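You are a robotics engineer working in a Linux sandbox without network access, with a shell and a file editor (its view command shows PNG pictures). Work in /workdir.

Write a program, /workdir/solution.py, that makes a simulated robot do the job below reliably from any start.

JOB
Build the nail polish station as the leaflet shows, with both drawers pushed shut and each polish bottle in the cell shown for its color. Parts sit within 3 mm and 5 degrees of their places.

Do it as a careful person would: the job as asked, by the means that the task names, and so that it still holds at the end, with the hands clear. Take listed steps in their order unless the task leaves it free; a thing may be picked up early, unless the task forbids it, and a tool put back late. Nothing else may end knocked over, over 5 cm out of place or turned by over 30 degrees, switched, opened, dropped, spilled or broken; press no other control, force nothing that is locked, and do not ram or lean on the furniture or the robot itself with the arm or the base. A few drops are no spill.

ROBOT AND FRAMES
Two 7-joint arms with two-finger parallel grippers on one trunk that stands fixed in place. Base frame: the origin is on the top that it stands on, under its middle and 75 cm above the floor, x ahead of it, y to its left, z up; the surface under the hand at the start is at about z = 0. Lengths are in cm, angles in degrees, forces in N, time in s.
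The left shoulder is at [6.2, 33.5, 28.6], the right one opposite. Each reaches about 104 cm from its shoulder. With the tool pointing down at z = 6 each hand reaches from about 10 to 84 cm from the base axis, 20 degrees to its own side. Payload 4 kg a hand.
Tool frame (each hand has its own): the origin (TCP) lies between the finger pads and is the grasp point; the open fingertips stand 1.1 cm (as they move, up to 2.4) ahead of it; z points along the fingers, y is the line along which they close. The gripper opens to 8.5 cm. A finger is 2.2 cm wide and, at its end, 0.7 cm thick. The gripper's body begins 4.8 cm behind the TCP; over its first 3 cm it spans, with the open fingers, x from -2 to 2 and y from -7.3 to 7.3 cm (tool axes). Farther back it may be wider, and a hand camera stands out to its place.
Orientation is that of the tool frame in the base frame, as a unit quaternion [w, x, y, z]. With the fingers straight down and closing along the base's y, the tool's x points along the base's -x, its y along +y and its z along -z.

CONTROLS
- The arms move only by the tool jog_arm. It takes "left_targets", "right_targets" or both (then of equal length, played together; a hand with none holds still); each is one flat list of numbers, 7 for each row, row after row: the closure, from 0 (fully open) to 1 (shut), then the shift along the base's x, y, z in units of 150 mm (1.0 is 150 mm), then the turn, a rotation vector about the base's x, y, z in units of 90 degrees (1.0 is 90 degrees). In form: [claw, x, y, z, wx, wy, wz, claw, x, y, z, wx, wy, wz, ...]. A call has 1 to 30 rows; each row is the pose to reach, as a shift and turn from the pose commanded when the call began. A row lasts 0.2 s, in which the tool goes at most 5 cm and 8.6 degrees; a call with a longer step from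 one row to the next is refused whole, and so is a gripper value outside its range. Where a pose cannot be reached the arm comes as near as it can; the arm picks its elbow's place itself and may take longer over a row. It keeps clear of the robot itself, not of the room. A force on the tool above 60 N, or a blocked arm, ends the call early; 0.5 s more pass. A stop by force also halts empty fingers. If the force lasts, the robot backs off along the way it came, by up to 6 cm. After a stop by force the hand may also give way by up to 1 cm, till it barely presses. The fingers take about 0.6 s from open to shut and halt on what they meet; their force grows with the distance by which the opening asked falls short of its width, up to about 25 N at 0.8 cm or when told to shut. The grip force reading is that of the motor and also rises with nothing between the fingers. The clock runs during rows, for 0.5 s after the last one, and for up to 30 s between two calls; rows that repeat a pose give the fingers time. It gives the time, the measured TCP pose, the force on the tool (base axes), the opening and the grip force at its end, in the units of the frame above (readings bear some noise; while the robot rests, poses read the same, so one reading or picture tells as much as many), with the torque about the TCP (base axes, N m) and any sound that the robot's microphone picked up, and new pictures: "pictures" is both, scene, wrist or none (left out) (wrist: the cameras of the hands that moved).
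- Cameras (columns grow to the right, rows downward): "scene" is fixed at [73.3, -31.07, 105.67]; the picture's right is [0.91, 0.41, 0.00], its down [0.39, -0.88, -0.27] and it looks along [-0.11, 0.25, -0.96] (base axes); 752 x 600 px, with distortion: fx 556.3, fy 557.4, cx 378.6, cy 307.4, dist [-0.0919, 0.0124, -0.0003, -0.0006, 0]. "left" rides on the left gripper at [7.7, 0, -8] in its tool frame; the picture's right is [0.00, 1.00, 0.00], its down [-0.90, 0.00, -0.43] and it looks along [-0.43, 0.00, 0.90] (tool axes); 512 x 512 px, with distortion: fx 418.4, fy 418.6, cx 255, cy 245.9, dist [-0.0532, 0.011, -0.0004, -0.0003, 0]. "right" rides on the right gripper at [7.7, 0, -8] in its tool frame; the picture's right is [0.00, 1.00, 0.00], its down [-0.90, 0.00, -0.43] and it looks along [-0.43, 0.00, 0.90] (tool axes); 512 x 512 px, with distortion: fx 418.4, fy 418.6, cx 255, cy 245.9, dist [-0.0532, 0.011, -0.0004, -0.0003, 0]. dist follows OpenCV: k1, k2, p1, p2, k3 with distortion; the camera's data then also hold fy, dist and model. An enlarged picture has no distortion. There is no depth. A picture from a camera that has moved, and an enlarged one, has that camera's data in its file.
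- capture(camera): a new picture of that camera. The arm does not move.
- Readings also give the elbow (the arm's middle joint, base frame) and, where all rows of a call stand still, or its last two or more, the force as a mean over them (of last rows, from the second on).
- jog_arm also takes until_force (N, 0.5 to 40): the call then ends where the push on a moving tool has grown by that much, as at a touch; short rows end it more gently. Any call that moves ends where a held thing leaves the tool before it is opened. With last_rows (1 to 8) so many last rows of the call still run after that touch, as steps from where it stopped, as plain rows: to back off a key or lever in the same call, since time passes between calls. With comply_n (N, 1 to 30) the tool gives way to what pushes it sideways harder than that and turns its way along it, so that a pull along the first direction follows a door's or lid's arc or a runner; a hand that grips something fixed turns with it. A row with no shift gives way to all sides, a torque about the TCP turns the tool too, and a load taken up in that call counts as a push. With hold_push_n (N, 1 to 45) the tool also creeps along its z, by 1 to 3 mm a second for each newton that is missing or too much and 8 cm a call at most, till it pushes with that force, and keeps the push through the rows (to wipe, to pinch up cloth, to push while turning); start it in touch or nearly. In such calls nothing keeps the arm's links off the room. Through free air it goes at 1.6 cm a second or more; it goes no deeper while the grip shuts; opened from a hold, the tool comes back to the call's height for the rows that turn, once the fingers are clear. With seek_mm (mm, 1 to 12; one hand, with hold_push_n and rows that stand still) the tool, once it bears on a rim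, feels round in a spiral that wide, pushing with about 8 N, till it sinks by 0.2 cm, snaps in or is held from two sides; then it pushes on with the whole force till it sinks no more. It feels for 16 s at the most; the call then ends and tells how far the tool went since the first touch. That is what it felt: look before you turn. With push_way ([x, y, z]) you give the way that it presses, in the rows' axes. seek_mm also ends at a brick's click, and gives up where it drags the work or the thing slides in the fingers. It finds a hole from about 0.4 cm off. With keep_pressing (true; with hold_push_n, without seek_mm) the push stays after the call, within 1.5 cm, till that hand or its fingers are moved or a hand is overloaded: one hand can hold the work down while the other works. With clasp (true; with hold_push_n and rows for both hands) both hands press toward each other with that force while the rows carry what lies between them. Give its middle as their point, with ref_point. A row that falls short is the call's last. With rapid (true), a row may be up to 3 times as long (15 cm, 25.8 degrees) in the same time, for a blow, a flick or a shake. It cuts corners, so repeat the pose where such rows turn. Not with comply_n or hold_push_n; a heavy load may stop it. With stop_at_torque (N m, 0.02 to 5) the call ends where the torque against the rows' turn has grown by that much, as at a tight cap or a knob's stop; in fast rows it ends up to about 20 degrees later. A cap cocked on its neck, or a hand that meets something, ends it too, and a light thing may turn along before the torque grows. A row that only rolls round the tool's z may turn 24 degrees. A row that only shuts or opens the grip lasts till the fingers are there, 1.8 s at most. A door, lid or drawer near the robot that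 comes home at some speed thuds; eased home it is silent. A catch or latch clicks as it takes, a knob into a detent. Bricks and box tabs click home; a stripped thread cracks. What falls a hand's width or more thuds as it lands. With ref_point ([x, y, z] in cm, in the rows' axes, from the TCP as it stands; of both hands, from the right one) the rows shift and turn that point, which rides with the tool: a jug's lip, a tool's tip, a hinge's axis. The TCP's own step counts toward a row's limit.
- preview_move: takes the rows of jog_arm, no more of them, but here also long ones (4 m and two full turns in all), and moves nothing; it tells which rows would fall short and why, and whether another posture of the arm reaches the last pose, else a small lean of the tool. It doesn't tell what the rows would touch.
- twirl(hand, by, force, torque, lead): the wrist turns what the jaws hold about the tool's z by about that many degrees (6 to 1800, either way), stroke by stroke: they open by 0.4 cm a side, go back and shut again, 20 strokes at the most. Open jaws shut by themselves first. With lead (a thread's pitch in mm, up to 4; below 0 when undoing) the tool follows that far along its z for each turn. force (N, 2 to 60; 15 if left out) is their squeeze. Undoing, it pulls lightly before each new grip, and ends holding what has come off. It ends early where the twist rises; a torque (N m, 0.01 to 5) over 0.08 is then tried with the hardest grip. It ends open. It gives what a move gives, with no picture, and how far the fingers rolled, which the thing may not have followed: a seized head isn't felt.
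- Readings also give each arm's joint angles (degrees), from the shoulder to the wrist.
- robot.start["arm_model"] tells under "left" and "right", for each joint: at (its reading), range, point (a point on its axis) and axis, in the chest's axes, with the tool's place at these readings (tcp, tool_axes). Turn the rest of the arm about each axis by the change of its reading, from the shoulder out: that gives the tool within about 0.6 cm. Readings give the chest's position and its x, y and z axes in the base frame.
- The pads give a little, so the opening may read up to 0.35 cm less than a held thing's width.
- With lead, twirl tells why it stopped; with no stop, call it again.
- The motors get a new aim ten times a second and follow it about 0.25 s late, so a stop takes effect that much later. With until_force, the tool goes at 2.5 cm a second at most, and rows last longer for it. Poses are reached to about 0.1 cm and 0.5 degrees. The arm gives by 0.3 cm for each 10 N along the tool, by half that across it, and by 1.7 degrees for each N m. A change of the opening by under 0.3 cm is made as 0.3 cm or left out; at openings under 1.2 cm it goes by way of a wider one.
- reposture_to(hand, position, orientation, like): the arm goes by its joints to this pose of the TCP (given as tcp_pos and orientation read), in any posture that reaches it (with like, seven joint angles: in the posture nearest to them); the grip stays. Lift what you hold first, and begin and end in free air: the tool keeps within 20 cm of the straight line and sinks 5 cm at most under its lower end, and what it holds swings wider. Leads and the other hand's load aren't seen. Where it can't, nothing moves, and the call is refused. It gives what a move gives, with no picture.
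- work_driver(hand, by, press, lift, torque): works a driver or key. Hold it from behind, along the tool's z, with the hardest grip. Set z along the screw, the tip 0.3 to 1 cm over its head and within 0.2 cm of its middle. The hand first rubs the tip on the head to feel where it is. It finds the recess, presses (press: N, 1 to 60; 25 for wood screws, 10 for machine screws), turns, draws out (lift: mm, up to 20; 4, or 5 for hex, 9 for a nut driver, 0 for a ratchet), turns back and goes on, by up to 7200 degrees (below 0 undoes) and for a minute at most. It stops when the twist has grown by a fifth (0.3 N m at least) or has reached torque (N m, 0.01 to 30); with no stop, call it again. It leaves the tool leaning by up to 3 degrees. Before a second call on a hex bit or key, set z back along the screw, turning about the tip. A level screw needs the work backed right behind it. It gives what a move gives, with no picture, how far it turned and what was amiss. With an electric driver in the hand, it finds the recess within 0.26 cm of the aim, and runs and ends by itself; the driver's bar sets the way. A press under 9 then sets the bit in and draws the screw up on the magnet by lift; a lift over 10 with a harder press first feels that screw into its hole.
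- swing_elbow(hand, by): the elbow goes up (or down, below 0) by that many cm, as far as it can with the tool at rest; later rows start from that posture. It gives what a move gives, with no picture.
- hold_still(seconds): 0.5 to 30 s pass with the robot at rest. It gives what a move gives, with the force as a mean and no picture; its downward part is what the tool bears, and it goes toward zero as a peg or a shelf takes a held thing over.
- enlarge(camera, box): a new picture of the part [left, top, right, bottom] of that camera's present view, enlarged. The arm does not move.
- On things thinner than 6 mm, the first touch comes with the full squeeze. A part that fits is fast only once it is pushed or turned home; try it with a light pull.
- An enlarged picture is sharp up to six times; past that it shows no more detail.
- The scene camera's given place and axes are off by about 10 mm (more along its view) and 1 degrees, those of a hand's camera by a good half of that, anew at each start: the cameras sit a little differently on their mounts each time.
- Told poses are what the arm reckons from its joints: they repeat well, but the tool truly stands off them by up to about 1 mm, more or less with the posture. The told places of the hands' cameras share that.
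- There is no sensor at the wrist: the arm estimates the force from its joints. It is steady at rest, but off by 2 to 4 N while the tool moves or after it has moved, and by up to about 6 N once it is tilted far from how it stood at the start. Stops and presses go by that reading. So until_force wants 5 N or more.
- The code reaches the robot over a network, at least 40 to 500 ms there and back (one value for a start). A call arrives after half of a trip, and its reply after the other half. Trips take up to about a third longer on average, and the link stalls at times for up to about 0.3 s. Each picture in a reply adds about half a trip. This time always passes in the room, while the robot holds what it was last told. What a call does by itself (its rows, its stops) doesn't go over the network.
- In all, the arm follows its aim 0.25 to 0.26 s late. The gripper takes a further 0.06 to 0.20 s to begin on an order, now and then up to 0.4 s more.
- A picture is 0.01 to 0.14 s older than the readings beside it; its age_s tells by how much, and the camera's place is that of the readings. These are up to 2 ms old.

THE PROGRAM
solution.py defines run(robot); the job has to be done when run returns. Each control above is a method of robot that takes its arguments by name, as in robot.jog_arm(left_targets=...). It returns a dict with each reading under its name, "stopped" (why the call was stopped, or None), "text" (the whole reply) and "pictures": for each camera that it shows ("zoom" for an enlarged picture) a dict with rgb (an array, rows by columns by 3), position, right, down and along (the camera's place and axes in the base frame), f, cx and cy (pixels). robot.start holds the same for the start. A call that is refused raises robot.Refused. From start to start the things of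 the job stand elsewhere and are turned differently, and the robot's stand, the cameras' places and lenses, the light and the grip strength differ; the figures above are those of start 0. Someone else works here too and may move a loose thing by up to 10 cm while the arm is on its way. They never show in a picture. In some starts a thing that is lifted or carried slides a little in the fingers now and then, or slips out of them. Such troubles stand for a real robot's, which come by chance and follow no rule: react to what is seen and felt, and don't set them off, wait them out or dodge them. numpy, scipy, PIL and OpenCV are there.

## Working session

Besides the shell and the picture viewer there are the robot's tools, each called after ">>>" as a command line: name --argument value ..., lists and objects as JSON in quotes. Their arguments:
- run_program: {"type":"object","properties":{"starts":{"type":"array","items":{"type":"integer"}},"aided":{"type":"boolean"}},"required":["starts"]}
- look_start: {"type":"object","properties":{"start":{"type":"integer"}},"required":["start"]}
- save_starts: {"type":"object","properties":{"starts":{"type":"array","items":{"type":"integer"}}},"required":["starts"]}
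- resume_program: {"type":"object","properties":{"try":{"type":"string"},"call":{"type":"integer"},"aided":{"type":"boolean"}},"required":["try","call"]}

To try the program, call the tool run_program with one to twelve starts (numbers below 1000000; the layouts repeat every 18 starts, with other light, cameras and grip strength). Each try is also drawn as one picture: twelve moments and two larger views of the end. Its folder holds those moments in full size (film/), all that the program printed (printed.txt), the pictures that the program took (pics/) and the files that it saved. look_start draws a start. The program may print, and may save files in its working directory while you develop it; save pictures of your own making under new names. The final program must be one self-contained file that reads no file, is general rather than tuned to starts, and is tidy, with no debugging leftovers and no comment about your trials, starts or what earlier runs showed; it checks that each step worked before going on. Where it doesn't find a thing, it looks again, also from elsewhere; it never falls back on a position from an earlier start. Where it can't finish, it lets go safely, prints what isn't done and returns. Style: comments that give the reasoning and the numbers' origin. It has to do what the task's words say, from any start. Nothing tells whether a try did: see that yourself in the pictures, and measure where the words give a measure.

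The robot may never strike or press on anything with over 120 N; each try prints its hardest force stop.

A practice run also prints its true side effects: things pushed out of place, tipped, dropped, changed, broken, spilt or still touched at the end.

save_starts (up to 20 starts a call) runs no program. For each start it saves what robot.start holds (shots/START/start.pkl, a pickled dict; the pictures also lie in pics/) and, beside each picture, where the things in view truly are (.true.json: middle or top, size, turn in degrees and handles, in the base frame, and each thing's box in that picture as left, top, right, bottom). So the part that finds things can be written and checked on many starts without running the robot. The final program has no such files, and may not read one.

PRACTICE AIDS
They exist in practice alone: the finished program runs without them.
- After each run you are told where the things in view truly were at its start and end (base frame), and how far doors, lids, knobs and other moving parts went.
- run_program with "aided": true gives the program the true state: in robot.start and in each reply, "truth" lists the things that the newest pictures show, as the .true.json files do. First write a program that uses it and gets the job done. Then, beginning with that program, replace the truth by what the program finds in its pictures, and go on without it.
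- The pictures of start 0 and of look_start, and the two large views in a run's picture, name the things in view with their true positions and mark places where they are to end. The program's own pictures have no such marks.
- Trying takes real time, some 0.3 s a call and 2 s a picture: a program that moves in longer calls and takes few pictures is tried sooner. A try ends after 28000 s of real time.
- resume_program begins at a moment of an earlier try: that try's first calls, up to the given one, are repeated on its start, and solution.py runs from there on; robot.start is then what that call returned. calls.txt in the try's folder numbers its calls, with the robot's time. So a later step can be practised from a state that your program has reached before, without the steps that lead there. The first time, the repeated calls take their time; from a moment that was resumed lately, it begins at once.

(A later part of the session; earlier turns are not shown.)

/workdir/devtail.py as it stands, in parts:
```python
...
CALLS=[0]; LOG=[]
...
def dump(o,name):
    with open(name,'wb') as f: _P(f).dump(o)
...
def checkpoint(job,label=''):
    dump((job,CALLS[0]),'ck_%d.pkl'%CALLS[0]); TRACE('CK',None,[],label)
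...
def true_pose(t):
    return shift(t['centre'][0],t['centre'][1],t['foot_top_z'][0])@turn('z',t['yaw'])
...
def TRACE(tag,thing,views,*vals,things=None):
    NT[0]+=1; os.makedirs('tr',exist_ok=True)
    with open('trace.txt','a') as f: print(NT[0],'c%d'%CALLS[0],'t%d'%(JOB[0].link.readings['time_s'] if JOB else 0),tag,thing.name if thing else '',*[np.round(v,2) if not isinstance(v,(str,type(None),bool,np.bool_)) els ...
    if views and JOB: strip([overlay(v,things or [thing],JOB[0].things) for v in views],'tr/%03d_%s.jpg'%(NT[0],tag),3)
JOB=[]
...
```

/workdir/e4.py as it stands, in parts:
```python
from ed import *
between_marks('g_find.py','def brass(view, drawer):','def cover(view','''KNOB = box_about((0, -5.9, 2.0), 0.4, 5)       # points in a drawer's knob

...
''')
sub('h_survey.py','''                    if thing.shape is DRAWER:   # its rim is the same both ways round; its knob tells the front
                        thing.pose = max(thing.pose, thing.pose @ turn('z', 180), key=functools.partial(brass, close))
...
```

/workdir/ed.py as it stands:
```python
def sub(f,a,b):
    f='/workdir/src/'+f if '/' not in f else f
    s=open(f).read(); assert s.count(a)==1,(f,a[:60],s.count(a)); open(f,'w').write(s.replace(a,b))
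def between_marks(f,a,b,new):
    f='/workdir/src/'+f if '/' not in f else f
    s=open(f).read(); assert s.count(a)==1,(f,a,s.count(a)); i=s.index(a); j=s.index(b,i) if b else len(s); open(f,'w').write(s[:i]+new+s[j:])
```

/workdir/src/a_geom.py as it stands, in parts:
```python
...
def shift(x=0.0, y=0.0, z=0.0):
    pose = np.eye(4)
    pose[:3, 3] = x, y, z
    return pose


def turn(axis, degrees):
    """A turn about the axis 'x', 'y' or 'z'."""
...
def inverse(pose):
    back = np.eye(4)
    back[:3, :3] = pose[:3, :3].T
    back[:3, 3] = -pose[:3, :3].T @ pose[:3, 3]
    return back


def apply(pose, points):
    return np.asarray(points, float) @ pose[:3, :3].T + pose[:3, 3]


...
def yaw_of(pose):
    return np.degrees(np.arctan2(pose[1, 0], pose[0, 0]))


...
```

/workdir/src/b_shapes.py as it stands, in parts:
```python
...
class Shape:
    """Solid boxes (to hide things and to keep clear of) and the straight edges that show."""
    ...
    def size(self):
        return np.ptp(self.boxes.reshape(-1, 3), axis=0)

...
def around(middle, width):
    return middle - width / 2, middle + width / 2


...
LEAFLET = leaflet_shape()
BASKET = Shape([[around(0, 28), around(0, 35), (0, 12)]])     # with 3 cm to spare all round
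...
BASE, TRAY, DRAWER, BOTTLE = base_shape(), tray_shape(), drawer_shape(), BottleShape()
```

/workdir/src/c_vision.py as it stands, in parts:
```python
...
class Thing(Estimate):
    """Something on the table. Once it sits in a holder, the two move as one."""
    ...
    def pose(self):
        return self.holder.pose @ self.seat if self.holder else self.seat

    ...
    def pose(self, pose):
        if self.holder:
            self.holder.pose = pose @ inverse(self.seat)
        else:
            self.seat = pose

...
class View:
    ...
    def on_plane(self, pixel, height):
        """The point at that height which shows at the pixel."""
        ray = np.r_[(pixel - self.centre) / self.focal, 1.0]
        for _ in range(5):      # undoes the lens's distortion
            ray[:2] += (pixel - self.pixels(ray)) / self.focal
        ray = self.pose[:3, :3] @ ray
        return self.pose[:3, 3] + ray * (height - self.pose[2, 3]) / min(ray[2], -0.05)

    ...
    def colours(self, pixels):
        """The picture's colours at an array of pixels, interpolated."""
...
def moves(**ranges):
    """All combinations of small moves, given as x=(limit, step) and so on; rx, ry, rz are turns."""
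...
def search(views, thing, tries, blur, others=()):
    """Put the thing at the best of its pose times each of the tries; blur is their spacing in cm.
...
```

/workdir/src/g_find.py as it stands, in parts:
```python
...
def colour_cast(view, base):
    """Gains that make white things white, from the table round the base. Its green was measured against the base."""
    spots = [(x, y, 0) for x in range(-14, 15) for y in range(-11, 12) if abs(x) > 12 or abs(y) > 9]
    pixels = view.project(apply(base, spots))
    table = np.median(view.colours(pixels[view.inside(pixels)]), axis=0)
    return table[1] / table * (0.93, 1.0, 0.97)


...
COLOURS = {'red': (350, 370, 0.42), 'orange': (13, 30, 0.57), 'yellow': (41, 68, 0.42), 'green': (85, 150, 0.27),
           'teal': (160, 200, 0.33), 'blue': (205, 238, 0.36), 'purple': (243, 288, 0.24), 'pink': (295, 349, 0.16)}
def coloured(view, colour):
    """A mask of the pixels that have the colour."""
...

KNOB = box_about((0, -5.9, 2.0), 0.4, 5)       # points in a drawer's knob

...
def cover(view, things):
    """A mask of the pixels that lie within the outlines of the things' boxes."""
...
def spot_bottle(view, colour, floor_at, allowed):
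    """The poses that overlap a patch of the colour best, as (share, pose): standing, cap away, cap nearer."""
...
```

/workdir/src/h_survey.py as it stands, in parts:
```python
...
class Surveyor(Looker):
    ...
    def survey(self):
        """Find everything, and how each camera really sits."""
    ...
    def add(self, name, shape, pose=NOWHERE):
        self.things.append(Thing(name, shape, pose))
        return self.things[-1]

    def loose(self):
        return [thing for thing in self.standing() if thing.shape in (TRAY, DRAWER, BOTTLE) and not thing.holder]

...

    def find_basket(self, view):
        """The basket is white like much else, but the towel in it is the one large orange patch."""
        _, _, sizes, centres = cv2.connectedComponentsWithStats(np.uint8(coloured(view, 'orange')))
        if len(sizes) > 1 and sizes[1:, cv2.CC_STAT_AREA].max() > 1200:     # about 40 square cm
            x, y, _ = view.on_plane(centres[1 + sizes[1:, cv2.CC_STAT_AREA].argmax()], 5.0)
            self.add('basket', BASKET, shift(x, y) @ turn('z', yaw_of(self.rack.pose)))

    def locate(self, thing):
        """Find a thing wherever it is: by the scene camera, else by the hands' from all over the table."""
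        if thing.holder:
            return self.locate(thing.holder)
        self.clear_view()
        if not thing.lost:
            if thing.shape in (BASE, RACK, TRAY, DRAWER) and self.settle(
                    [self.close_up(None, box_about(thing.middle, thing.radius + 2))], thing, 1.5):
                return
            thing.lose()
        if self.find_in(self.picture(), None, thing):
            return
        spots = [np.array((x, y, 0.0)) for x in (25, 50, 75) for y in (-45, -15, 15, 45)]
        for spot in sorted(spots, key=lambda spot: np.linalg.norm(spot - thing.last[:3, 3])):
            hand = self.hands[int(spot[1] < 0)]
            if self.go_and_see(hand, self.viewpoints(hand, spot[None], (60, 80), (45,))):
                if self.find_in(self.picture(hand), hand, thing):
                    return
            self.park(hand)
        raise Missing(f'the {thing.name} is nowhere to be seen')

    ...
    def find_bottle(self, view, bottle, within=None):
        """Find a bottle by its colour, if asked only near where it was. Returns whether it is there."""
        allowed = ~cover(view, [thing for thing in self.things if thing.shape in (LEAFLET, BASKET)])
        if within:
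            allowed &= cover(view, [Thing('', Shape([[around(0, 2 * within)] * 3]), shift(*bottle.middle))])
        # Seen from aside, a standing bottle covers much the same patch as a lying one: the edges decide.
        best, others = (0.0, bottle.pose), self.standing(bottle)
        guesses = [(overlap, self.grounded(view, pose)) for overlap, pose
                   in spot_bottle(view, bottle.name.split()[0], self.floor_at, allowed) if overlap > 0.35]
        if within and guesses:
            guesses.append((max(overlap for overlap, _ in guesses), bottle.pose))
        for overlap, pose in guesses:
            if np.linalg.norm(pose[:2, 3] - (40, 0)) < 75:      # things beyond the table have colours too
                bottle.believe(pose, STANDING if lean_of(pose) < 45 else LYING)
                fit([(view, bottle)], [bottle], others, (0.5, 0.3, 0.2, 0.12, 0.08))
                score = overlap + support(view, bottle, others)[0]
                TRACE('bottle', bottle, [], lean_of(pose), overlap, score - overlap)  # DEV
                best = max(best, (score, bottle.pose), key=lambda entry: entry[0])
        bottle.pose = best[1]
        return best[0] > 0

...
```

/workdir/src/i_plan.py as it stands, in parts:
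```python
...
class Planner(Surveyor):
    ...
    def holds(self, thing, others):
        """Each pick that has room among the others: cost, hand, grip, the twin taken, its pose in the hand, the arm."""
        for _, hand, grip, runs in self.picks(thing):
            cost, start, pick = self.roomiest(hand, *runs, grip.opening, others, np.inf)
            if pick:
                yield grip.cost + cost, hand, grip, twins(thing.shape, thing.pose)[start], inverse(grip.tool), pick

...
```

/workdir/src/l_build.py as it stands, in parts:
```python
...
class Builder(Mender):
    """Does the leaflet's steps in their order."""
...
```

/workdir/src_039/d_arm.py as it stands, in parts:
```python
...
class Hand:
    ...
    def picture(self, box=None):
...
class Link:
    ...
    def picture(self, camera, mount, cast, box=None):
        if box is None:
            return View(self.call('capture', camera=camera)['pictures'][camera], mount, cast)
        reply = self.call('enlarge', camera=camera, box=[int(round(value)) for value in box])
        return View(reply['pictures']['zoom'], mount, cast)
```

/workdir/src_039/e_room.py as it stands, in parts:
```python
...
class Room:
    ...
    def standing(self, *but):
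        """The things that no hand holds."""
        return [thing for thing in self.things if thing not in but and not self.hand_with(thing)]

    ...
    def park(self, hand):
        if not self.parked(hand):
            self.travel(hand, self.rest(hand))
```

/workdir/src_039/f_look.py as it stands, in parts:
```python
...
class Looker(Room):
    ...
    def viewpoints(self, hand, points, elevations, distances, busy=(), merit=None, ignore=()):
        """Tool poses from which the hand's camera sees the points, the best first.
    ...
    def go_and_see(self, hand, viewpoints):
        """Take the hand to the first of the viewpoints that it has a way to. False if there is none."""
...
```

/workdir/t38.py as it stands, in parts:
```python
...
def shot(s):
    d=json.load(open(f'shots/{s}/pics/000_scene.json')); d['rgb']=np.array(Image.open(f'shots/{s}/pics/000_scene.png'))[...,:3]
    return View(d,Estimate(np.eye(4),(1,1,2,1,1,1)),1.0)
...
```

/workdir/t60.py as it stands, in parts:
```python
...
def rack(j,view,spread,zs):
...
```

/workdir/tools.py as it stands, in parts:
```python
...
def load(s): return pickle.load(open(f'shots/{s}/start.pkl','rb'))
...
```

View /workdir/v/a.jpg

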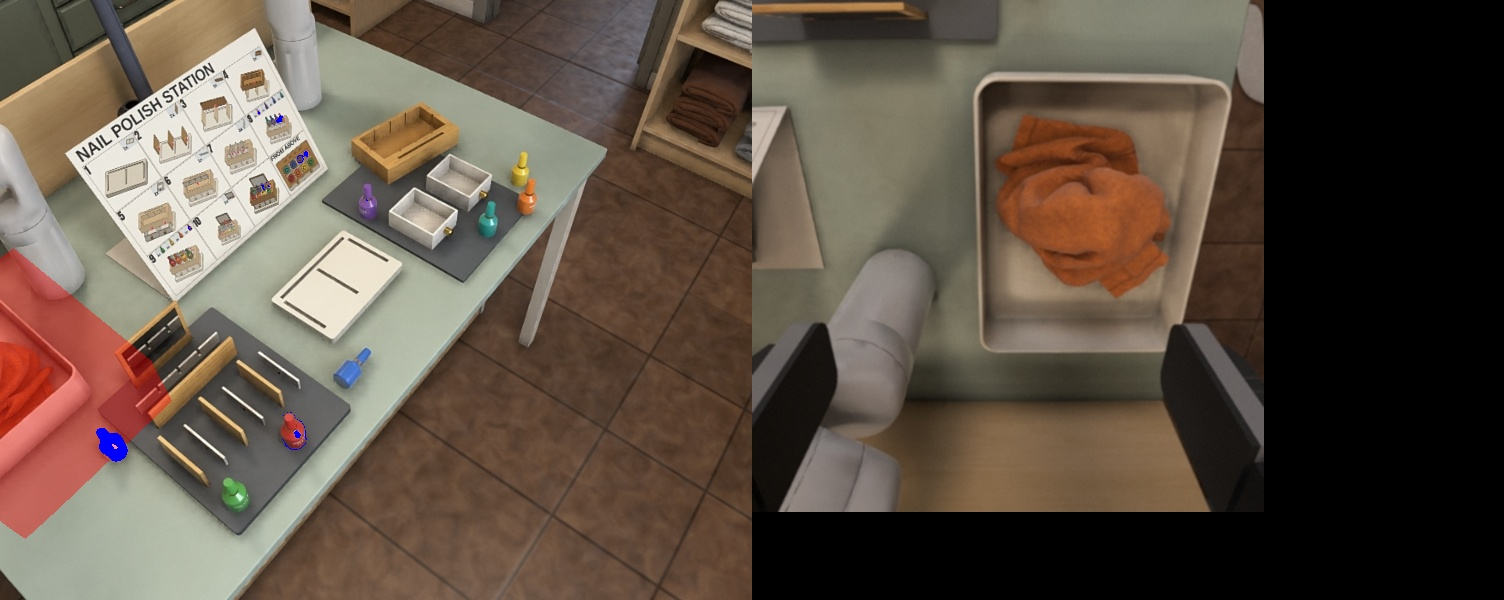

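```bash
cd /workdir; cat > t67.py <<'E'
exec(open('t38.py').read().split("if __name__=='__main__':\n    bad")[0])
R={}
for s in sorted(map(int,os.listdir('shots'))):
    v=shot(s); T=json.load(open(f'shots/{s}/pics/000_scene.true.json')); T=T if isinstance(T,list) else T['things']
    b=[t for t in T if 'base' in t['name']]
    if not b: continue
    seen = Thing('base', BASE, true_pose(b[0]))
    search([v], seen, moves(x=(7, 0.35), y=(7, 0.35), rz=(1.5, 1.5)), 0.35); v.cast=colour_cast(v,seen.pose)
    v.mount.pose=inverse(v.told)@true_pose(b[0])@inverse(seen.pose)@v.pose
    _,_,sz,c=cv2.connectedComponentsWithStats(np.uint8(coloured(v,'orange'))); k=1+sz[1:,4].argmax(); x,y,w,h,a=sz[k]
    cut=x==0 or y==0 or x+w==v.size[0] or y+h==v.size[1]; p=v.on_plane(c[k],5.)
    R.setdefault(s%18,[]).append('%d:%s'%(s,'none') if a<=1200 else '%s%.0f,%.0f'%('%d*'%s if cut else '',p[0],p[1]))
for k in sorted(R): print(k,*R[k])
E
timeout 550 python3 t67.py; sed -n 1,75p src/e_room.py; sed -n 20,60p src/b_shapes.py
```

```text
0 23,-49 2016:none 2034:none 2052*21,-51 21,-51 3006:none 19,-48 18,-53 19,-53 3078:none
1 64,-61 65,-60 65,-60 66,-61 2071*68,-55 65,-60 66,-59 3043*65,-60 3061*64,-59 3079*67,-53
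2 2*65,-59 2000*65,-55 2018*65,-58 2036*65,-59 64,-60 66,-61 65,-61 65,-61 65,-61 65,-61
3 3*64,-59 65,-61 2019*66,-60 65,-60 64,-58 65,-60 3009*65,-59 3027*65,-58 64,-60 65,-60
4 65,-60 66,-61 64,-60 64,-61 64,-61 2074*68,-63 65,-61 64,-59 65,-60 65,-60
5 18,-53 17,-52 18,-54 18,-52 18,-54 19,-58 18,-52 18,-51 3047*24,-50 19,-52
6 6*59,-53 58,-54 58,-53 2040*59,-52 58,-53 2076*59,-55 60,-53 3030*59,-52 3048*59,-52 58,-54
7 7*65,-61 2005*67,-58 2023*66,-58 66,-62 2059*65,-58 65,-61 66,-60 66,-61 66,-61 3067*67,-56
8 17,-52 16,-50 17,-50 19,-53 2060*17,-53 17,-53 3014*17,-56 17,-54 3050:none 18,-54
9 65,-59 67,-62 66,-59 64,-61 66,-59 2079*66,-59 3015*65,-62 3033*66,-59 3051*65,-59 65,-60
10 10*65,-61 64,-61 64,-61 65,-61 2062*66,-60 3016:none 64,-59 3052*65,-59 66,-60
11 58,-53 58,-53 2027*59,-51 2045*58,-49 2063*58,-52 3017*59,-52 59,-53 58,-53 3071*58,-51
12 65,-61 65,-62 65,-62 2046*66,-61 64,-60 65,-59 64,-60 64,-61 64,-62 65,-59
13 13*19,-49 2011*14,-58 2029*20,-59 2047*19,-52 18,-55 3001*21,-52 3019:none 19,-55 3055*22,-54 18,-54
14 18,-53 20,-53 19,-53 19,-49 2066:none 19,-54 3020:none 19,-49 16,-53 3074*21,-54
15 64,-59 65,-59 2031*65,-59 65,-60 66,-61 66,-61 3021*65,-60 65,-60 66,-61 65,-59
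16 66,-61 2014*67,-57 2032*66,-62 65,-62 2068*65,-58 65,-63 65,-58 3040*65,-57 65,-62 65,-59
17 17*18,-55 2015:none 2033:none 19,-54 2069*20,-59 3005*20,-53 15,-53 20,-53 18,-53 14,-59
# --------------------------------------------------------------------------
# Keeping clear: of the things on the table, and of the other arm.
# --------------------------------------------------------------------------

class NoGrip(Trouble):
    """A thing can't be moved along any of these ways, as things stand."""

    def __init__(self, thing, ways):
        super().__init__(f'no grip on the {thing.name} suits both where it is and where it goes')
        self.thing, self.ways = thing, ways


@functools.lru_cache
def hand_points(gap, spacing):
    """Points on the hand, and the extra room that each wants: the body more than the fingers."""
    points = np.r_[box_points(finger_boxes(gap), spacing), box_points(HAND_BOXES, 2.5 * spacing)]
    return points, np.interp(points[:, 2], (-9, -3), (0.6, 0.0))


class Body:
    """An arm with its hand and load, in one posture or in a row of them, as points with radii."""

    def __init__(self, hand, joints, tools=None, gap=None, load=None):
        joints = np.atleast_2d(joints)
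        self.tools = hand.chain.forward(joints)[0] if tools is None else np.reshape(tools, (-1, 4, 4))
        self.links = hand.chain.spheres(joints)
        self.gap = round(hand.gap if gap is None else gap, 1)
        self.load = load    # (shape, its pose in the tool frame)

    def points(self, spacing, first_link=0):
        own, radii = hand_points(self.gap, spacing)
        if self.load:
            carried = apply(self.load[1], box_points(self.load[0].boxes, 1.5 * spacing))
            own, radii = np.r_[own, carried], np.r_[radii, np.zeros(len(carried))]
        placed = own @ self.tools[:, :3, :3].transpose(0, 2, 1) + self.tools[:, None, :3, 3]
        links = self.links[:, first_link:]
        radii = np.r_[radii, np.full(links.shape[1], LINK_RADIUS + 1)]
        return np.concatenate([placed, links], axis=1).reshape(-1, 3), np.tile(radii, len(links))

    def from_things(self, things, spacing=0.6):
        """The least room to the table and to the things, in cm; anything over 4 counts as 4."""
        points, radii = self.points(spacing, first_link=10)     # from near the elbow: the shoulder stays put
        least = min(4.0, (points[:, 2] - radii).min())
        for thing in things:
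            near = np.linalg.norm(points - thing.middle, axis=1) < thing.radius + radii + least
            if near.any():
                least = min(least, (box_distance(points[near], thing.pose, thing.shape.boxes) - radii[near]).min())
        return least

    def from_body(self, other):
        (mine, my_radii), (theirs, their_radii) = self.points(4.0), other.points(4.0)
        return (cdist(mine, theirs) - my_radii[:, None] - their_radii).min()


ARMS_APART = 3.0    # cm between the two arms' models; the robot stops an arm that comes too near
SPARE = 4.0         # degrees to keep from a joint's limit


class Room:
    """The things on the table and the two hands, which it moves about without touching anything."""

    def __init__(self, robot):
        self.link = Link(robot)
        self.hands = [Hand(self.link, name) for name in ('left', 'right')]
        post = Shape([[around(0, 11), around(0, 11), (0, 32)]])
        self.trunk = [Thing('mast', Shape([[around(0, 13), around(0, 13), (0, 110)]]), np.eye(4))]
        self.trunk += [Thing('arm foot', post, shift(*hand.chain.shoulder[:2])) for hand in self.hands]
        self.things = list(self.trunk)

    def other(self, hand):
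        return self.hands[hand is self.hands[0]]

    def body(self, hand, joints=None, tools=None):
        """The arm as it is now, or with its present opening and load in other postures."""
        load = hand.held and (hand.held.shape, hand.in_hand)

    @property
    def middle(self):
        return self.boxes[:, 0].min(axis=0) + self.size / 2

    def edge(self, start, end, outward, polarity=0, trim=0.08):
        """polarity 1: the picture is darker on the edge's outward side; 0.5: mostly so; 0: either way."""
        start, end = np.array(start, float), np.array(end, float)
        length = np.linalg.norm(end - start)
        count = max(3, int(length / self.spacing))
        share = np.linspace(trim, length - trim, count)[:, None] / length
        self.points = np.r_[self.points, start + share * (end - start)]
        self.along = np.r_[self.along, np.tile(unit(end - start), (count, 1))]
        self.outward = np.r_[self.outward, np.tile(outward, (count, 1))]
        self.polarity = np.r_[self.polarity, np.full(count, polarity)]
        self.names += [(tuple(start.round(3).tolist()), tuple(end.round(3).tolist()))] * count  # DEV

    def rim(self, xs, ys, z, hole=False, polarity=0, trim=0.1):
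        """A level rectangle: the outline of a face, or of a hole in one."""
        for side in (0, 1):
            sign = (2 * side - 1) * (-1 if hole else 1)
            self.edge((xs[0], ys[side], z), (xs[1], ys[side], z), (0, sign, 0), polarity, trim)
            self.edge((xs[side], ys[0], z), (xs[side], ys[1], z), (sign, 0, 0), polarity, trim)

    def uprights(self, xs, ys, zs):
        for (i, x), (j, y) in itertools.product(enumerate(xs), enumerate(ys)):
            self.edge((x, y, zs[0]), (x, y, zs[1]), (2 * i - 1, 2 * j - 1, 0))

    def groove(self, mouth, inward):
        """The outline of a divider's groove, 0.5 wide and 0.3 deep, in the top of a wall."""
        mouth, inward = np.array(mouth), np.array(inward)
        across = 0.25 * np.cross(UP, inward)
        self.edge(mouth + 0.3 * inward - across, mouth + 0.3 * inward + across, -inward, 1)
        for side in (-across, across):
            self.edge(mouth + side, mouth + side + 0.3 * inward, -unit(side), 1)

    def outline(self, view, to_camera):
        """The points that the shape itself doesn't hide, their normals in the picture, polarity."""
        eye = inverse(to_camera)[:3, 3]
        keep = ~hidden(self.points, eye, np.eye(4), self.screens, -0.01)
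        points = self.points[keep]
```

```bash
cd /workdir; sed -n 75,168p src/e_room.py; sed -n 1,75p src/k_mend.py; grep -n "def free_spots" -A32 src/i_plan.py
```

```text
        load = hand.held and (hand.held.shape, hand.in_hand)
        return Body(hand, hand.joints if joints is None else joints, tools, load=load)

    def hand_with(self, thing):
        return next((hand for hand in self.hands if hand.held is thing), None)

    def standing(self, *but):
        """The things that no hand holds."""
        return [thing for thing in self.things if thing not in but and not self.hand_with(thing)]

    def route(self, hand, target):
        """A clear way to target: straight up, over by the joints, straight down. None if there is none."""
        here, things, other = hand.tool, self.standing(), self.body(self.other(hand))
        (last,), (spare,) = hand.chain.solve(target)
        if spare < 0:
            return None
        # A hand that is already closer to something than the margins allow must still get away.
        now = self.body(hand)
        margin, berth = min(0.3, now.from_things(things, 1.2) - 0.2), min(1.5, now.from_body(other) - 1)

        def leg(low, joints, height):
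            """The top of the climb from a pose, drawn in toward the shoulder as reach demands."""
            if height <= low[2, 3]:
                return low, joints
            inward = unit(hand.chain.shoulder[:2] - low[:2, 3])
            for drawn in (0, 6, 12, -8):
                poses = between(low, shift(*drawn * inward, height - low[2, 3]) @ low, 2.5)
                path, spares = hand.chain.solve(poses, joints)
                body = self.body(hand, path[1:], poses[1:])
                if spares[1:].min() > 0 and body.from_things(things, 1.2) > margin and body.from_body(other) > berth:
                    return poses[-1], path[-1]
            return None, None

        def clear(first, second):
            """Whether a swing has room. The robot keeps clear of its trunk by itself, so that needs less."""
            path = np.linspace(first, second, int(np.abs(second - first).max() / 3) + 2)
            body = self.body(hand, path)
            if body.from_body(other) < berth:
                return False
            return (body.from_things([thing for thing in things if thing not in self.trunk], 1.5) > 2.0
                    and body.from_things(self.trunk, 4) > -0.5)

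        climbs = []
        for height in (0, 14, 20, 26, 33, 40, 48):
            (out, first), (over, second) = leg(here, hand.joints, height), leg(target, last, height)
            if out is not None and over is not None:
                climbs.append((out, over, first, second))
                if clear(first, second):
                    return out, over, [first, second]
        # Failing that, by way of an upright hand high up, out in front of the shoulder.
        vias, spares = hand.chain.solve([shift(*hand.chain.shoulder[:2]) @ turn('z', heading) @ shift(reach, 0, 38)
                                         @ turn('z', 180) @ DOWN for heading in (0, -40, 40) for reach in (45, 30)])
        for (out, over, first, second), via in itertools.product(climbs, vias[spares > SPARE]):
            via = np.r_[via[:6], (first[6] + second[6]) / 2]
            if clear(first, via) and clear(via, second):
                return out, over, [first, via, second]
        return None

    def travel(self, hand, target):
        """Take the hand to a pose in free air. The other arm makes way if it has to."""
        way = self.route(hand, target)
        other = self.other(hand)
        if way is None and not other.held and not self.parked(other):
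            self.park(other)
            way = self.route(hand, target)
        if way is None:
            raise Trouble(f'there is no clear way for the {hand.name} hand')
        out, over, corners = way
        stopped = None
        if apart(hand.tool, out)[0] > 0.5:
            stopped = hand.line(out)
        # In pieces of 60 degrees at the shoulder, the arc stays within what one call allows.
        postures = np.concatenate([np.linspace(first, second, int(abs(second[0] - first[0]) / 60) + 2)[1:]
                                   for first, second in zip(corners, corners[1:])])
        for pose, joints in zip([*hand.chain.forward(postures)[0][:-1], over], postures):
            stopped = stopped or hand.swing(pose, joints)
        if not stopped and apart(over, target)[0] > 0.1:
            stopped = hand.line(target)
        if stopped:
            raise Trouble(f'the {hand.name} arm was stopped: {stopped}')

    @staticmethod
    def rest(hand):
        """Beside its own shoulder, where the arm hides nothing of the table from the scene camera."""
        return shift(26, 46 * hand.side, 38) @ turn('z', 180) @ DOWN

    def parked(self, hand):
        return apart(hand.tool, self.rest(hand))[0] < 3

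    def park(self, hand):
        if not self.parked(hand):
            self.travel(hand, self.rest(hand))


# --------------------------------------------------------------------------
# Sorting things out after a mishap, or when something is in the way.
# --------------------------------------------------------------------------

class Mender(Handler):
    """Gets things back into a state from which the next step can be done."""

    def recover(self, afresh):
        """Get the hands clear, and find out anew where things are. afresh: also put down what they hold."""
        for hand in self.hands:
            if hand.held:
                hand.set_gap(0)
                if hand.gap < 0.15:     # the thinnest part reads 0.4
                    hand.held.pose = hand.tool @ hand.in_hand
                    hand.held.lose()
                    hand.held = None
            if hand.tool[2, 3] < 20:
                hand.line(raised(hand.tool, 8), 1.0)
        for hand in self.hands:
            if hand.held and (afresh or abs(hand.gap - hand.grip.width) > 0.6):
                self.lay_down(hand)
        for thing in [self.base] + [thing for thing in self.things if thing.lost]:
            self.locate(thing)

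    def make_room(self, thing, ways):
        """Find a way round a thing that no single grip takes along the ways."""
        loose, hand = [other for other in self.loose() if other is not thing], self.hand_with(thing)
        plan = not hand and lean_of(thing.pose) < 30 and self.plan(thing, ways, loose)
        if not plan and thing.shape not in (TRAY, DRAWER):
            if self.plan_handover(thing, ways):
                return self.hand_over(thing, ways)
            plan = not hand and self.plan_handover(thing, ways, loose)
        if plan:        # it would work but for some loose thing
            self.put_aside(self.most_in_way(thing, ways[0], [plan.pick, plan.place])[1])
        elif hand:
            self.lay_down(hand)
            self.locate(thing)
        elif thing.shape not in PLATES or any(self.holds(thing, self.standing(thing))):
            self.put_aside(thing)
        elif not (self.use_another(thing) or self.lies_open(thing) and self.shove(thing) or self.stand_up(thing)):
            thing.lose()
            raise Trouble(f'the fingers cannot get at the {thing.name}')

    def most_in_way(self, thing, poses, bodies):
        """The loose thing that leaves the least room to a thing at these poses and to the arm: that room, and it."""
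        swept = np.concatenate([apply(pose, box_points(thing.shape.boxes, 0.8)) for pose in poses])
        rooms = [(min(box_distance(swept, other.pose, other.shape.boxes).min(),
                      *(body.from_things([other]) for body in bodies)), other)
                 for other in self.loose() if other is not thing]
        return min(rooms, key=lambda entry: entry[0], default=(np.inf, None))

    def put_aside(self, thing):
        """Move a thing to a free spot."""
        if thing.shape is BOTTLE and lean_of(thing.pose) > 45:
            rests = [np.eye(4)] + [lying(-1.6, 0, 0, 0) @ turn('z', roll) for roll in (0, 180)]
        elif thing.shape in PLATES:
            rests = [shift(0, 0, thing.shape.size[1] / 2 + 0.3) @ turn('x', roll) @ shift(*-thing.shape.middle)
                     for roll in (90, -90)]
        else:
            rests = [np.eye(4)]
        self.set_down(thing, [spot @ turn('z', spin) @ rest for spot in self.free_spots(thing)
                              for spin in range(0, 360, 30) for rest in rests])

    def use_another(self, plate):
        """Let a plate of the same kind from the rack take a fallen one's turn, which leaves more room round it."""
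        for other in self.rack.riders:
            if other.shape is plate.shape and not plate.holder and any(self.holds(other, self.standing(other))):
                i, j = self.plates.index(plate), self.plates.index(other)
                self.plates[i], self.plates[j] = other, plate
                return True
        return False

    def stand_up(self, plate):
        """Tip a leaning plate back onto its foot, with an open finger under its raised edge. False if that can't be."""
        length, thickness, _ = plate.shape.size
262:    def free_spots(self, thing):
263-        """Roomy, flat places for the thing, spread over the table."""
264-        reach = np.linalg.norm(thing.corners[:, :2] - thing.middle[:2], axis=1).max()
265-        spots = np.array([(x, y, 0.5) for x in range(16, 80, 2) for y in range(-60, 60, 2)])
266-        rim = box_distance(spots, self.mat.pose, MAT.boxes * (1, 1, 100) - (0, 0, 40))
267-        spots = spots[[self.within_table(spot) > reach for spot in spots] & (np.abs(rim) > reach + 0.5)] + 2 * UP
268-        room = np.min([box_distance(spots, other.pose, other.shape.boxes)
269-                       for other in self.standing(thing, self.mat)], axis=0) - reach
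270-        from_base = box_distance(spots, self.base.pose, BASE.boxes) - reach
271-        good = (room > 3) & (from_base > 6) & (box_distance(spots, self.base.pose, LANES) > reach + 2)
272-        if not good.any():      # a crowded table: the best that there is
273-            good = room > min(0.5, room.max(initial=-np.inf) - 1)
274-        chosen = []
275-        for i in np.argsort(from_base / 15 - np.minimum(room, 9)):
276-            if good[i] and all(np.linalg.norm(spots[i] - spot) > 6 for spot in chosen):
277-                chosen.append(spots[i])
278-        return [shift(x, y, self.floor_at(x, y)) for x, y, _ in chosen[:8]]
279-
280-    def within_table(self, point):
281-        """How far a point is inside the outline of mat, rack and leaflet. All that is table."""
282-        corners = np.concatenate([thing.corners[:, :2] for thing in (self.mat, self.rack, self.leaflet)])
283-        return cv2.pointPolygonTest(cv2.convexHull(np.float32(corners)), (float(point[0]), float(point[1])), True)
284-
285-    def in_station(self, thing):
286-        return thing is self.base or thing.holder is not None and self.in_station(thing.holder)
287-
288-
```

```bash
cd /workdir; python3 - <<'E'
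from ed import *
between_marks('h_survey.py','    def find_basket(self, view):','    def locate(self, thing):','''    def find_basket(self, view):
        """The basket is only to be kept clear of. It stands square to the table, as the rack does."""
        if (spot := spot_towel(view)) is None:
            return
        basket = self.add('basket', BASKET, shift(*spot[:2]) @ turn('z', yaw_of(self.rack.pose)))
        # The picture's edge may cut off most of the towel, so a hand looks at all of it from above.
        hand = self.hands[int(spot[1] < 0)]
        if self.go_and_see(hand, self.viewpoints(hand, spot[None], (65, 80), (45,), ignore=[basket])):
            whole = spot_towel(self.picture(hand))
            TRACE('basket', basket, [self.picture(hand)], spot, whole)  # DEV
            if whole is not None and np.linalg.norm(whole - spot) < basket.radius:
                basket.pose = shift(*whole - spot) @ basket.pose
        self.park(hand)

''')
sub('g_find.py','''KNOB = box_about''','''def spot_towel(view):
    """The basket is white like much else, but its towel is the one large orange patch. Its middle, or None."""
    _, _, sizes, centres = cv2.connectedComponentsWithStats(np.uint8(coloured(view, 'orange')))
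    if len(sizes) == 1:
        return None
    largest = 1 + sizes[1:, cv2.CC_STAT_AREA].argmax()
    spot = view.on_plane(centres[largest], 5.0)
    per_cm = view.focal[0] / apply(inverse(view.pose), spot)[2]
    return spot if sizes[largest, cv2.CC_STAT_AREA] > 35 * per_cm ** 2 else None       # twice a bottle's square cm


KNOB = box_about''')
sub('h_survey.py','''        allowed = ~cover(view, [thing for thing in self.things if thing.shape in (LEAFLET, BASKET)])
''','''        colour = bottle.name.split()[0]
        # The leaflet shows all the colours. The towel passes for orange, and in its folds for red.
        decoys = (LEAFLET, BASKET) if colour in ('orange', 'red') else (LEAFLET,)
        allowed = ~cover(view, [thing for thing in self.things if thing.shape in decoys])
''')
sub('h_survey.py','in spot_bottle(view, bottle.name.split()[0], self.floor_at, allowed)','in spot_bottle(view, colour, self.floor_at, allowed)')
E
cat > t68.py <<'E'
exec(open('t38.py').read().split("if __name__=='__main__':\n    bad")[0])
R={c:[] for c in COLOURS}; none=[]; odd=[]
for s in sorted(map(int,os.listdir('shots'))):
    v=shot(s); T=json.load(open(f'shots/{s}/pics/000_scene.true.json')); T=T if isinstance(T,list) else T['things']
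    b=[t for t in T if 'base' in t['name']]
    if not b: continue
    seen = Thing('base', BASE, true_pose(b[0]))
    search([v], seen, moves(x=(7, 0.35), y=(7, 0.35)), 0.35); v.cast=colour_cast(v,seen.pose)
    v.mount.pose=inverse(v.told)@true_pose(b[0])@inverse(seen.pose)@v.pose
    p=spot_towel(v)
    if p is None: none.append(s); continue
    if min(np.linalg.norm(p[:2]-q) for q in ((18,-53),(65,-60),(58,-53)))>10: odd.append((s,p))
    m=cover(v,[Thing('b',Shape([[around(0,24),around(0,24),(0,8)]]),shift(*p[:2]))])
    for c in COLOURS: R[c].append((int(cv2.morphologyEx(np.uint8(coloured(v,c)&m),cv2.MORPH_OPEN,np.ones((3,3))).sum()),s))
print('none',none,'odd',odd)
for c in R: print(c,sorted(R[c])[-5:])
E
timeout 550 python3 t68.py
```

```text
none [2015, 2016, 2034, 2066, 3006, 3016, 3047, 3050, 3078] odd []
red [(0, 3074), (0, 3075), (0, 3076), (0, 3077), (0, 3079)]
orange [(6699, 3004), (6829, 3008), (6944, 2072), (6992, 2002), (8736, 2074)]
yellow [(0, 3074), (0, 3075), (0, 3076), (0, 3077), (0, 3079)]
green [(0, 3074), (0, 3075), (0, 3076), (0, 3077), (0, 3079)]
teal [(0, 3074), (0, 3075), (0, 3076), (0, 3077), (0, 3079)]
blue [(0, 3074), (0, 3075), (0, 3076), (0, 3077), (0, 3079)]
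purple [(0, 3074), (0, 3075), (0, 3076), (0, 3077), (0, 3079)]
pink [(0, 3074), (0, 3075), (0, 3076), (0, 3077), (0, 3079)]
```

```bash
cd /workdir; python3 - <<'E'
from ed import *
sub('h_survey.py','''        # The leaflet shows all the colours. The towel passes for orange, and in its folds for red.
        decoys = (LEAFLET, BASKET) if colour in ('orange', 'red') else (LEAFLET,)
''','''        decoys = (LEAFLET, BASKET) if colour == 'orange' else (LEAFLET,)    # the leaflet shows all the colours
''')
E
cat > t68.py <<'E'
exec(open('t38.py').read().split("if __name__=='__main__':\n    bad")[0])
A=[];B=[]
for s in sorted(map(int,os.listdir('shots'))):
    v=shot(s); T=json.load(open(f'shots/{s}/pics/000_scene.true.json')); T=T if isinstance(T,list) else T['things']
    b=[t for t in T if 'base' in t['name']]
    if not b: continue
    seen = Thing('base', BASE, true_pose(b[0]))
    search([v], seen, moves(x=(7, 0.35), y=(7, 0.35)), 0.35); v.cast=colour_cast(v,seen.pose)
    v.mount.pose=inverse(v.told)@true_pose(b[0])@inverse(seen.pose)@v.pose
    _,_,sz,c=cv2.connectedComponentsWithStats(np.uint8(coloured(v,'orange'))); a=b=(0,s)
    for k in 1+np.argsort(-sz[1:,4])[:8]:
        p=v.on_plane(c[k],5.); area=sz[k,4]/(v.focal[0]/apply(inverse(v.pose),p)[2])**2
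        if min(np.linalg.norm(p[:2]-q) for q in ((18,-53),(65,-60),(58,-53)))<14: a=max(a,(round(area),s))
        else: b=max(b,(round(area),s,round(p[0]),round(p[1])))
    A.append(a);B.append(b)
print('towel',sorted(A)[:16],np.median([a[0] for a in A])); print('other',sorted(B)[-14:])
E
timeout 550 python3 t68.py
```

```text
towel [(7, 2066), (12, 2034), (15, 3006), (15, 3078), (20, 3050), (22, 2015), (22, 3016), (22, 3047), (32, 2016), (35, 2033), (39, 3020), (44, 2071), (46, 3079), (50, 3019), (50, 3024), (51, 2000)] 197.0
other [(29, 10, -6, 86), (36, 2047, 75, 93), (43, 2007, -2, 86), (43, 2036, 0, 86), (43, 3047, 88, 49), (45, 2045, -5, 90), (64, 2014, 15, 74), (65, 3057, -9, 89), (68, 3074, 84, 55), (74, 12, -7, 87), (76, 3043, 0, 88), (78, 3059, 71, 100), (80, 2076, 10, 83), (81, 3067, 20, 72)]
```

```bash
cd /workdir; cat > t68.py <<'E'
exec(open('t38.py').read().split("if __name__=='__main__':\n    bad")[0])
A=[];B=[];casts={}
for s in sorted(map(int,os.listdir('shots'))):
    v=shot(s); T=json.load(open(f'shots/{s}/pics/000_scene.true.json')); T=T if isinstance(T,list) else T['things']
    b=[t for t in T if 'base' in t['name']]
    if not b: continue
    seen = Thing('base', BASE, true_pose(b[0]))
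    search([v], seen, moves(x=(7, 0.35), y=(7, 0.35)), 0.35); v.cast=colour_cast(v,seen.pose)
    v.mount.pose=inverse(v.told)@true_pose(b[0])@inverse(seen.pose)@v.pose; casts[s]=(v.cast,v.mount.pose)
    _,lab,sz,c=cv2.connectedComponentsWithStats(np.uint8(coloured(v,'orange')))
    _,sat,val=cv2.split(cv2.cvtColor(np.float32(v.smooth*v.cast),cv2.COLOR_RGB2HSV)); ref=np.median(val[cover(v,[Thing('b',BASE,true_pose(b[0]))])])
    for k in 1+np.argsort(-sz[1:,4])[:8]:
        p=v.on_plane(c[k],5.); pc=v.focal[0]/apply(inverse(v.pose),p)[2]; area=sz[k,4]/pc**2
        if area<15: continue
        d=cv2.distanceTransform(np.uint8(lab!=k),cv2.DIST_L2,3)/pc; ring=(d>1)&(d<4)
        w=np.mean((sat[ring]<0.35)&(val[ring]>0.5*ref))
        (A if min(np.linalg.norm(p[:2]-q) for q in ((18,-53),(65,-60),(58,-53)))<14 else B).append((round(w,2),round(area),s,round(p[0]),round(p[1])))
pickle.dump(casts,open('shotcams.pkl','wb'))
f=lambda L:' '.join('%.2f/%d/%d(%d,%d)'%e for e in L)
print('towel',len(A),f(sorted(A)[:12])); print('other',len(B),f(sorted(B)[-12:])); print('big other',f(sorted(e for e in B if e[1]>20)[-8:]))
E
timeout 550 python3 t68.py
```

```text
towel 179 0.41/95/3023(14,-52) 0.42/20/2016(24,-52) 0.43/18/3050(25,-49) 0.45/50/3024(21,-49) 0.46/15/3006(22,-46) 0.53/120/3074(22,-55) 0.54/22/3016(68,-68) 0.54/179/2074(68,-63) 0.55/32/2016(11,-53) 0.55/39/3020(17,-48) 0.55/122/2003(15,-51) 0.57/35/3077(25,-55)
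other 22 0.09/18/3005(74,88) 0.09/65/3057(-9,89) 0.13/21/2069(74,97) 0.13/26/3052(1,86) 0.13/27/3014(75,87) 0.15/36/2047(75,93) 0.15/43/2007(-2,86) 0.19/29/10(-6,86) 0.19/45/2045(-5,90) 0.23/19/3027(3,81) 0.23/20/2071(40,57) 0.29/43/2036(0,86)
big other 0.13/21/2069(74,97) 0.13/26/3052(1,86) 0.13/27/3014(75,87) 0.15/36/2047(75,93) 0.15/43/2007(-2,86) 0.19/29/10(-6,86) 0.19/45/2045(-5,90) 0.29/43/2036(0,86)
```

```bash
cd /workdir; cat > t68.py <<'E'
exec(open('t38.py').read().split("if __name__=='__main__':\n    bad")[0])
A=[];B=[];casts=pickle.load(open('shotcams.pkl','rb'))
for s in casts:
    v=shot(s); v.cast,v.mount.pose=casts[s]
    _,lab,sz,c=cv2.connectedComponentsWithStats(np.uint8(coloured(v,'orange')))
    _,sat,val=cv2.split(cv2.cvtColor(np.float32(v.smooth*v.cast),cv2.COLOR_RGB2HSV))
    for k in 1+np.argsort(-sz[1:,4])[:8]:
        p=v.on_plane(c[k],5.); pc=v.focal[0]/apply(inverse(v.pose),p)[2]; area=sz[k,4]/pc**2
        if area<10: continue
        d=cv2.distanceTransform(np.uint8(lab!=k),cv2.DIST_L2,3)/pc; ring=(d>1)&(d<5)
        w=np.mean((sat[ring]<0.3)&(val[ring]>0.8*np.median(val[lab==k])))
        (A if min(np.linalg.norm(p[:2]-q) for q in ((18,-53),(65,-60),(58,-53)))<14 else B).append((round(w,2),round(area),s,round(p[0]),round(p[1])))
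f=lambda L:' '.join('%.2f/%d/%d(%d,%d)'%e for e in L)
print('towel',len(A),f(sorted(e for e in A if e[1]>=20)[:8])); print('big other',f(sorted(e for e in B if e[1]>=16)[-8:])); print('pale other',f(sorted((e for e in B if e[0]>0.3),key=lambda e:-e[1])[:6]))
E
timeout 550 python3 t68.py
```

```text
towel 183 0.41/20/2016(24,-52) 0.46/95/3023(14,-52) 0.48/22/3016(68,-68) 0.51/120/3074(22,-55) 0.51/179/2074(68,-63) 0.52/50/3024(21,-49) 0.52/122/2003(15,-51) 0.53/150/2060(17,-53)
big other 0.06/20/2071(40,57) 0.06/64/2014(15,74) 0.06/68/3074(84,55) 0.06/80/2076(10,83) 0.07/78/3059(71,100) 0.07/81/3067(20,72) 0.08/43/3047(88,49) 0.09/74/12(-7,87)
pale other 0.64/14/3047(65,31) 0.31/13/10(18,27) 0.34/13/16(30,39) 0.43/13/2029(62,39) 0.39/13/2041(30,37) 0.36/13/2059(29,37)
```

```bash
cd /workdir; python3 - <<'E'
from ed import *
between_marks('g_find.py','def spot_towel(view):','KNOB = box_about','''def spot_towel(view):
    """The middle of the largest orange patch that has white round it, as the towel has in the basket; or None."""
    _, saturation, value = cv2.split(cv2.cvtColor(np.float32(view.smooth * view.cast), cv2.COLOR_RGB2HSV))
    _, labels, sizes, centres = cv2.connectedComponentsWithStats(np.uint8(coloured(view, 'orange')))
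    for label in 1 + np.argsort(-sizes[1:, cv2.CC_STAT_AREA])[:8]:
        patch, spot = labels == label, view.on_plane(centres[label], 5.0)
        per_cm = view.focal[0] / apply(inverse(view.pose), spot)[2]
        off = cv2.distanceTransform(np.uint8(~patch), cv2.DIST_L2, 3) / per_cm
        white = (saturation < 0.3) & (value > 0.8 * np.median(value[patch]))
        # A bottle covers 15 square cm. Round the towel 40 % or more is white, round the room's browns under 10.
        if patch.sum() > 22 * per_cm ** 2 and white[(off > 1) & (off < 5)].mean() > 0.25:
            return spot
    return None


''')
E
cat > t69.py <<'E'
exec(open('t38.py').read().split("if __name__=='__main__':\n    bad")[0])
casts=pickle.load(open('shotcams.pkl','rb')); none=[];odd=[]
for s in casts:
    v=shot(s); v.cast,v.mount.pose=casts[s]; p=spot_towel(v)
    if p is None: none.append(s)
    elif min(np.linalg.norm(p[:2]-q) for q in ((18,-53),(65,-60),(58,-53)))>10: odd.append((s,p))
print(none,odd)
for n in ('065_right','068_right','059_right'): print(spot_towel(pic('055_start5009',n)))
E
python3 t69.py
cat > surv.py <<'E'
def run(robot):
    job=Builder(robot); JOB.append(job); t0=time.time()
    try: job.survey()
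    except Trouble as e: print('TROUBLE',e); return
    checkpoint(job,'surveyed')
    b=[t for t in job.things if t.shape is BASKET]
    print('calls',CALLS[0],'basket',b[0].pose[:2,3] if b else None,'holds',[t.name for t in job.loose() if not any(job.holds(t,job.standing(t)))])
    TRACE('all',None,[job.picture()],things=[t for t in job.things[3:] if not t.holder and t.shape is not BASKET])
E
./mk.sh surv.py
```

```text
[2034, 2066, 3006, 3016, 3047, 3050, 3078] []
None
None
None
```

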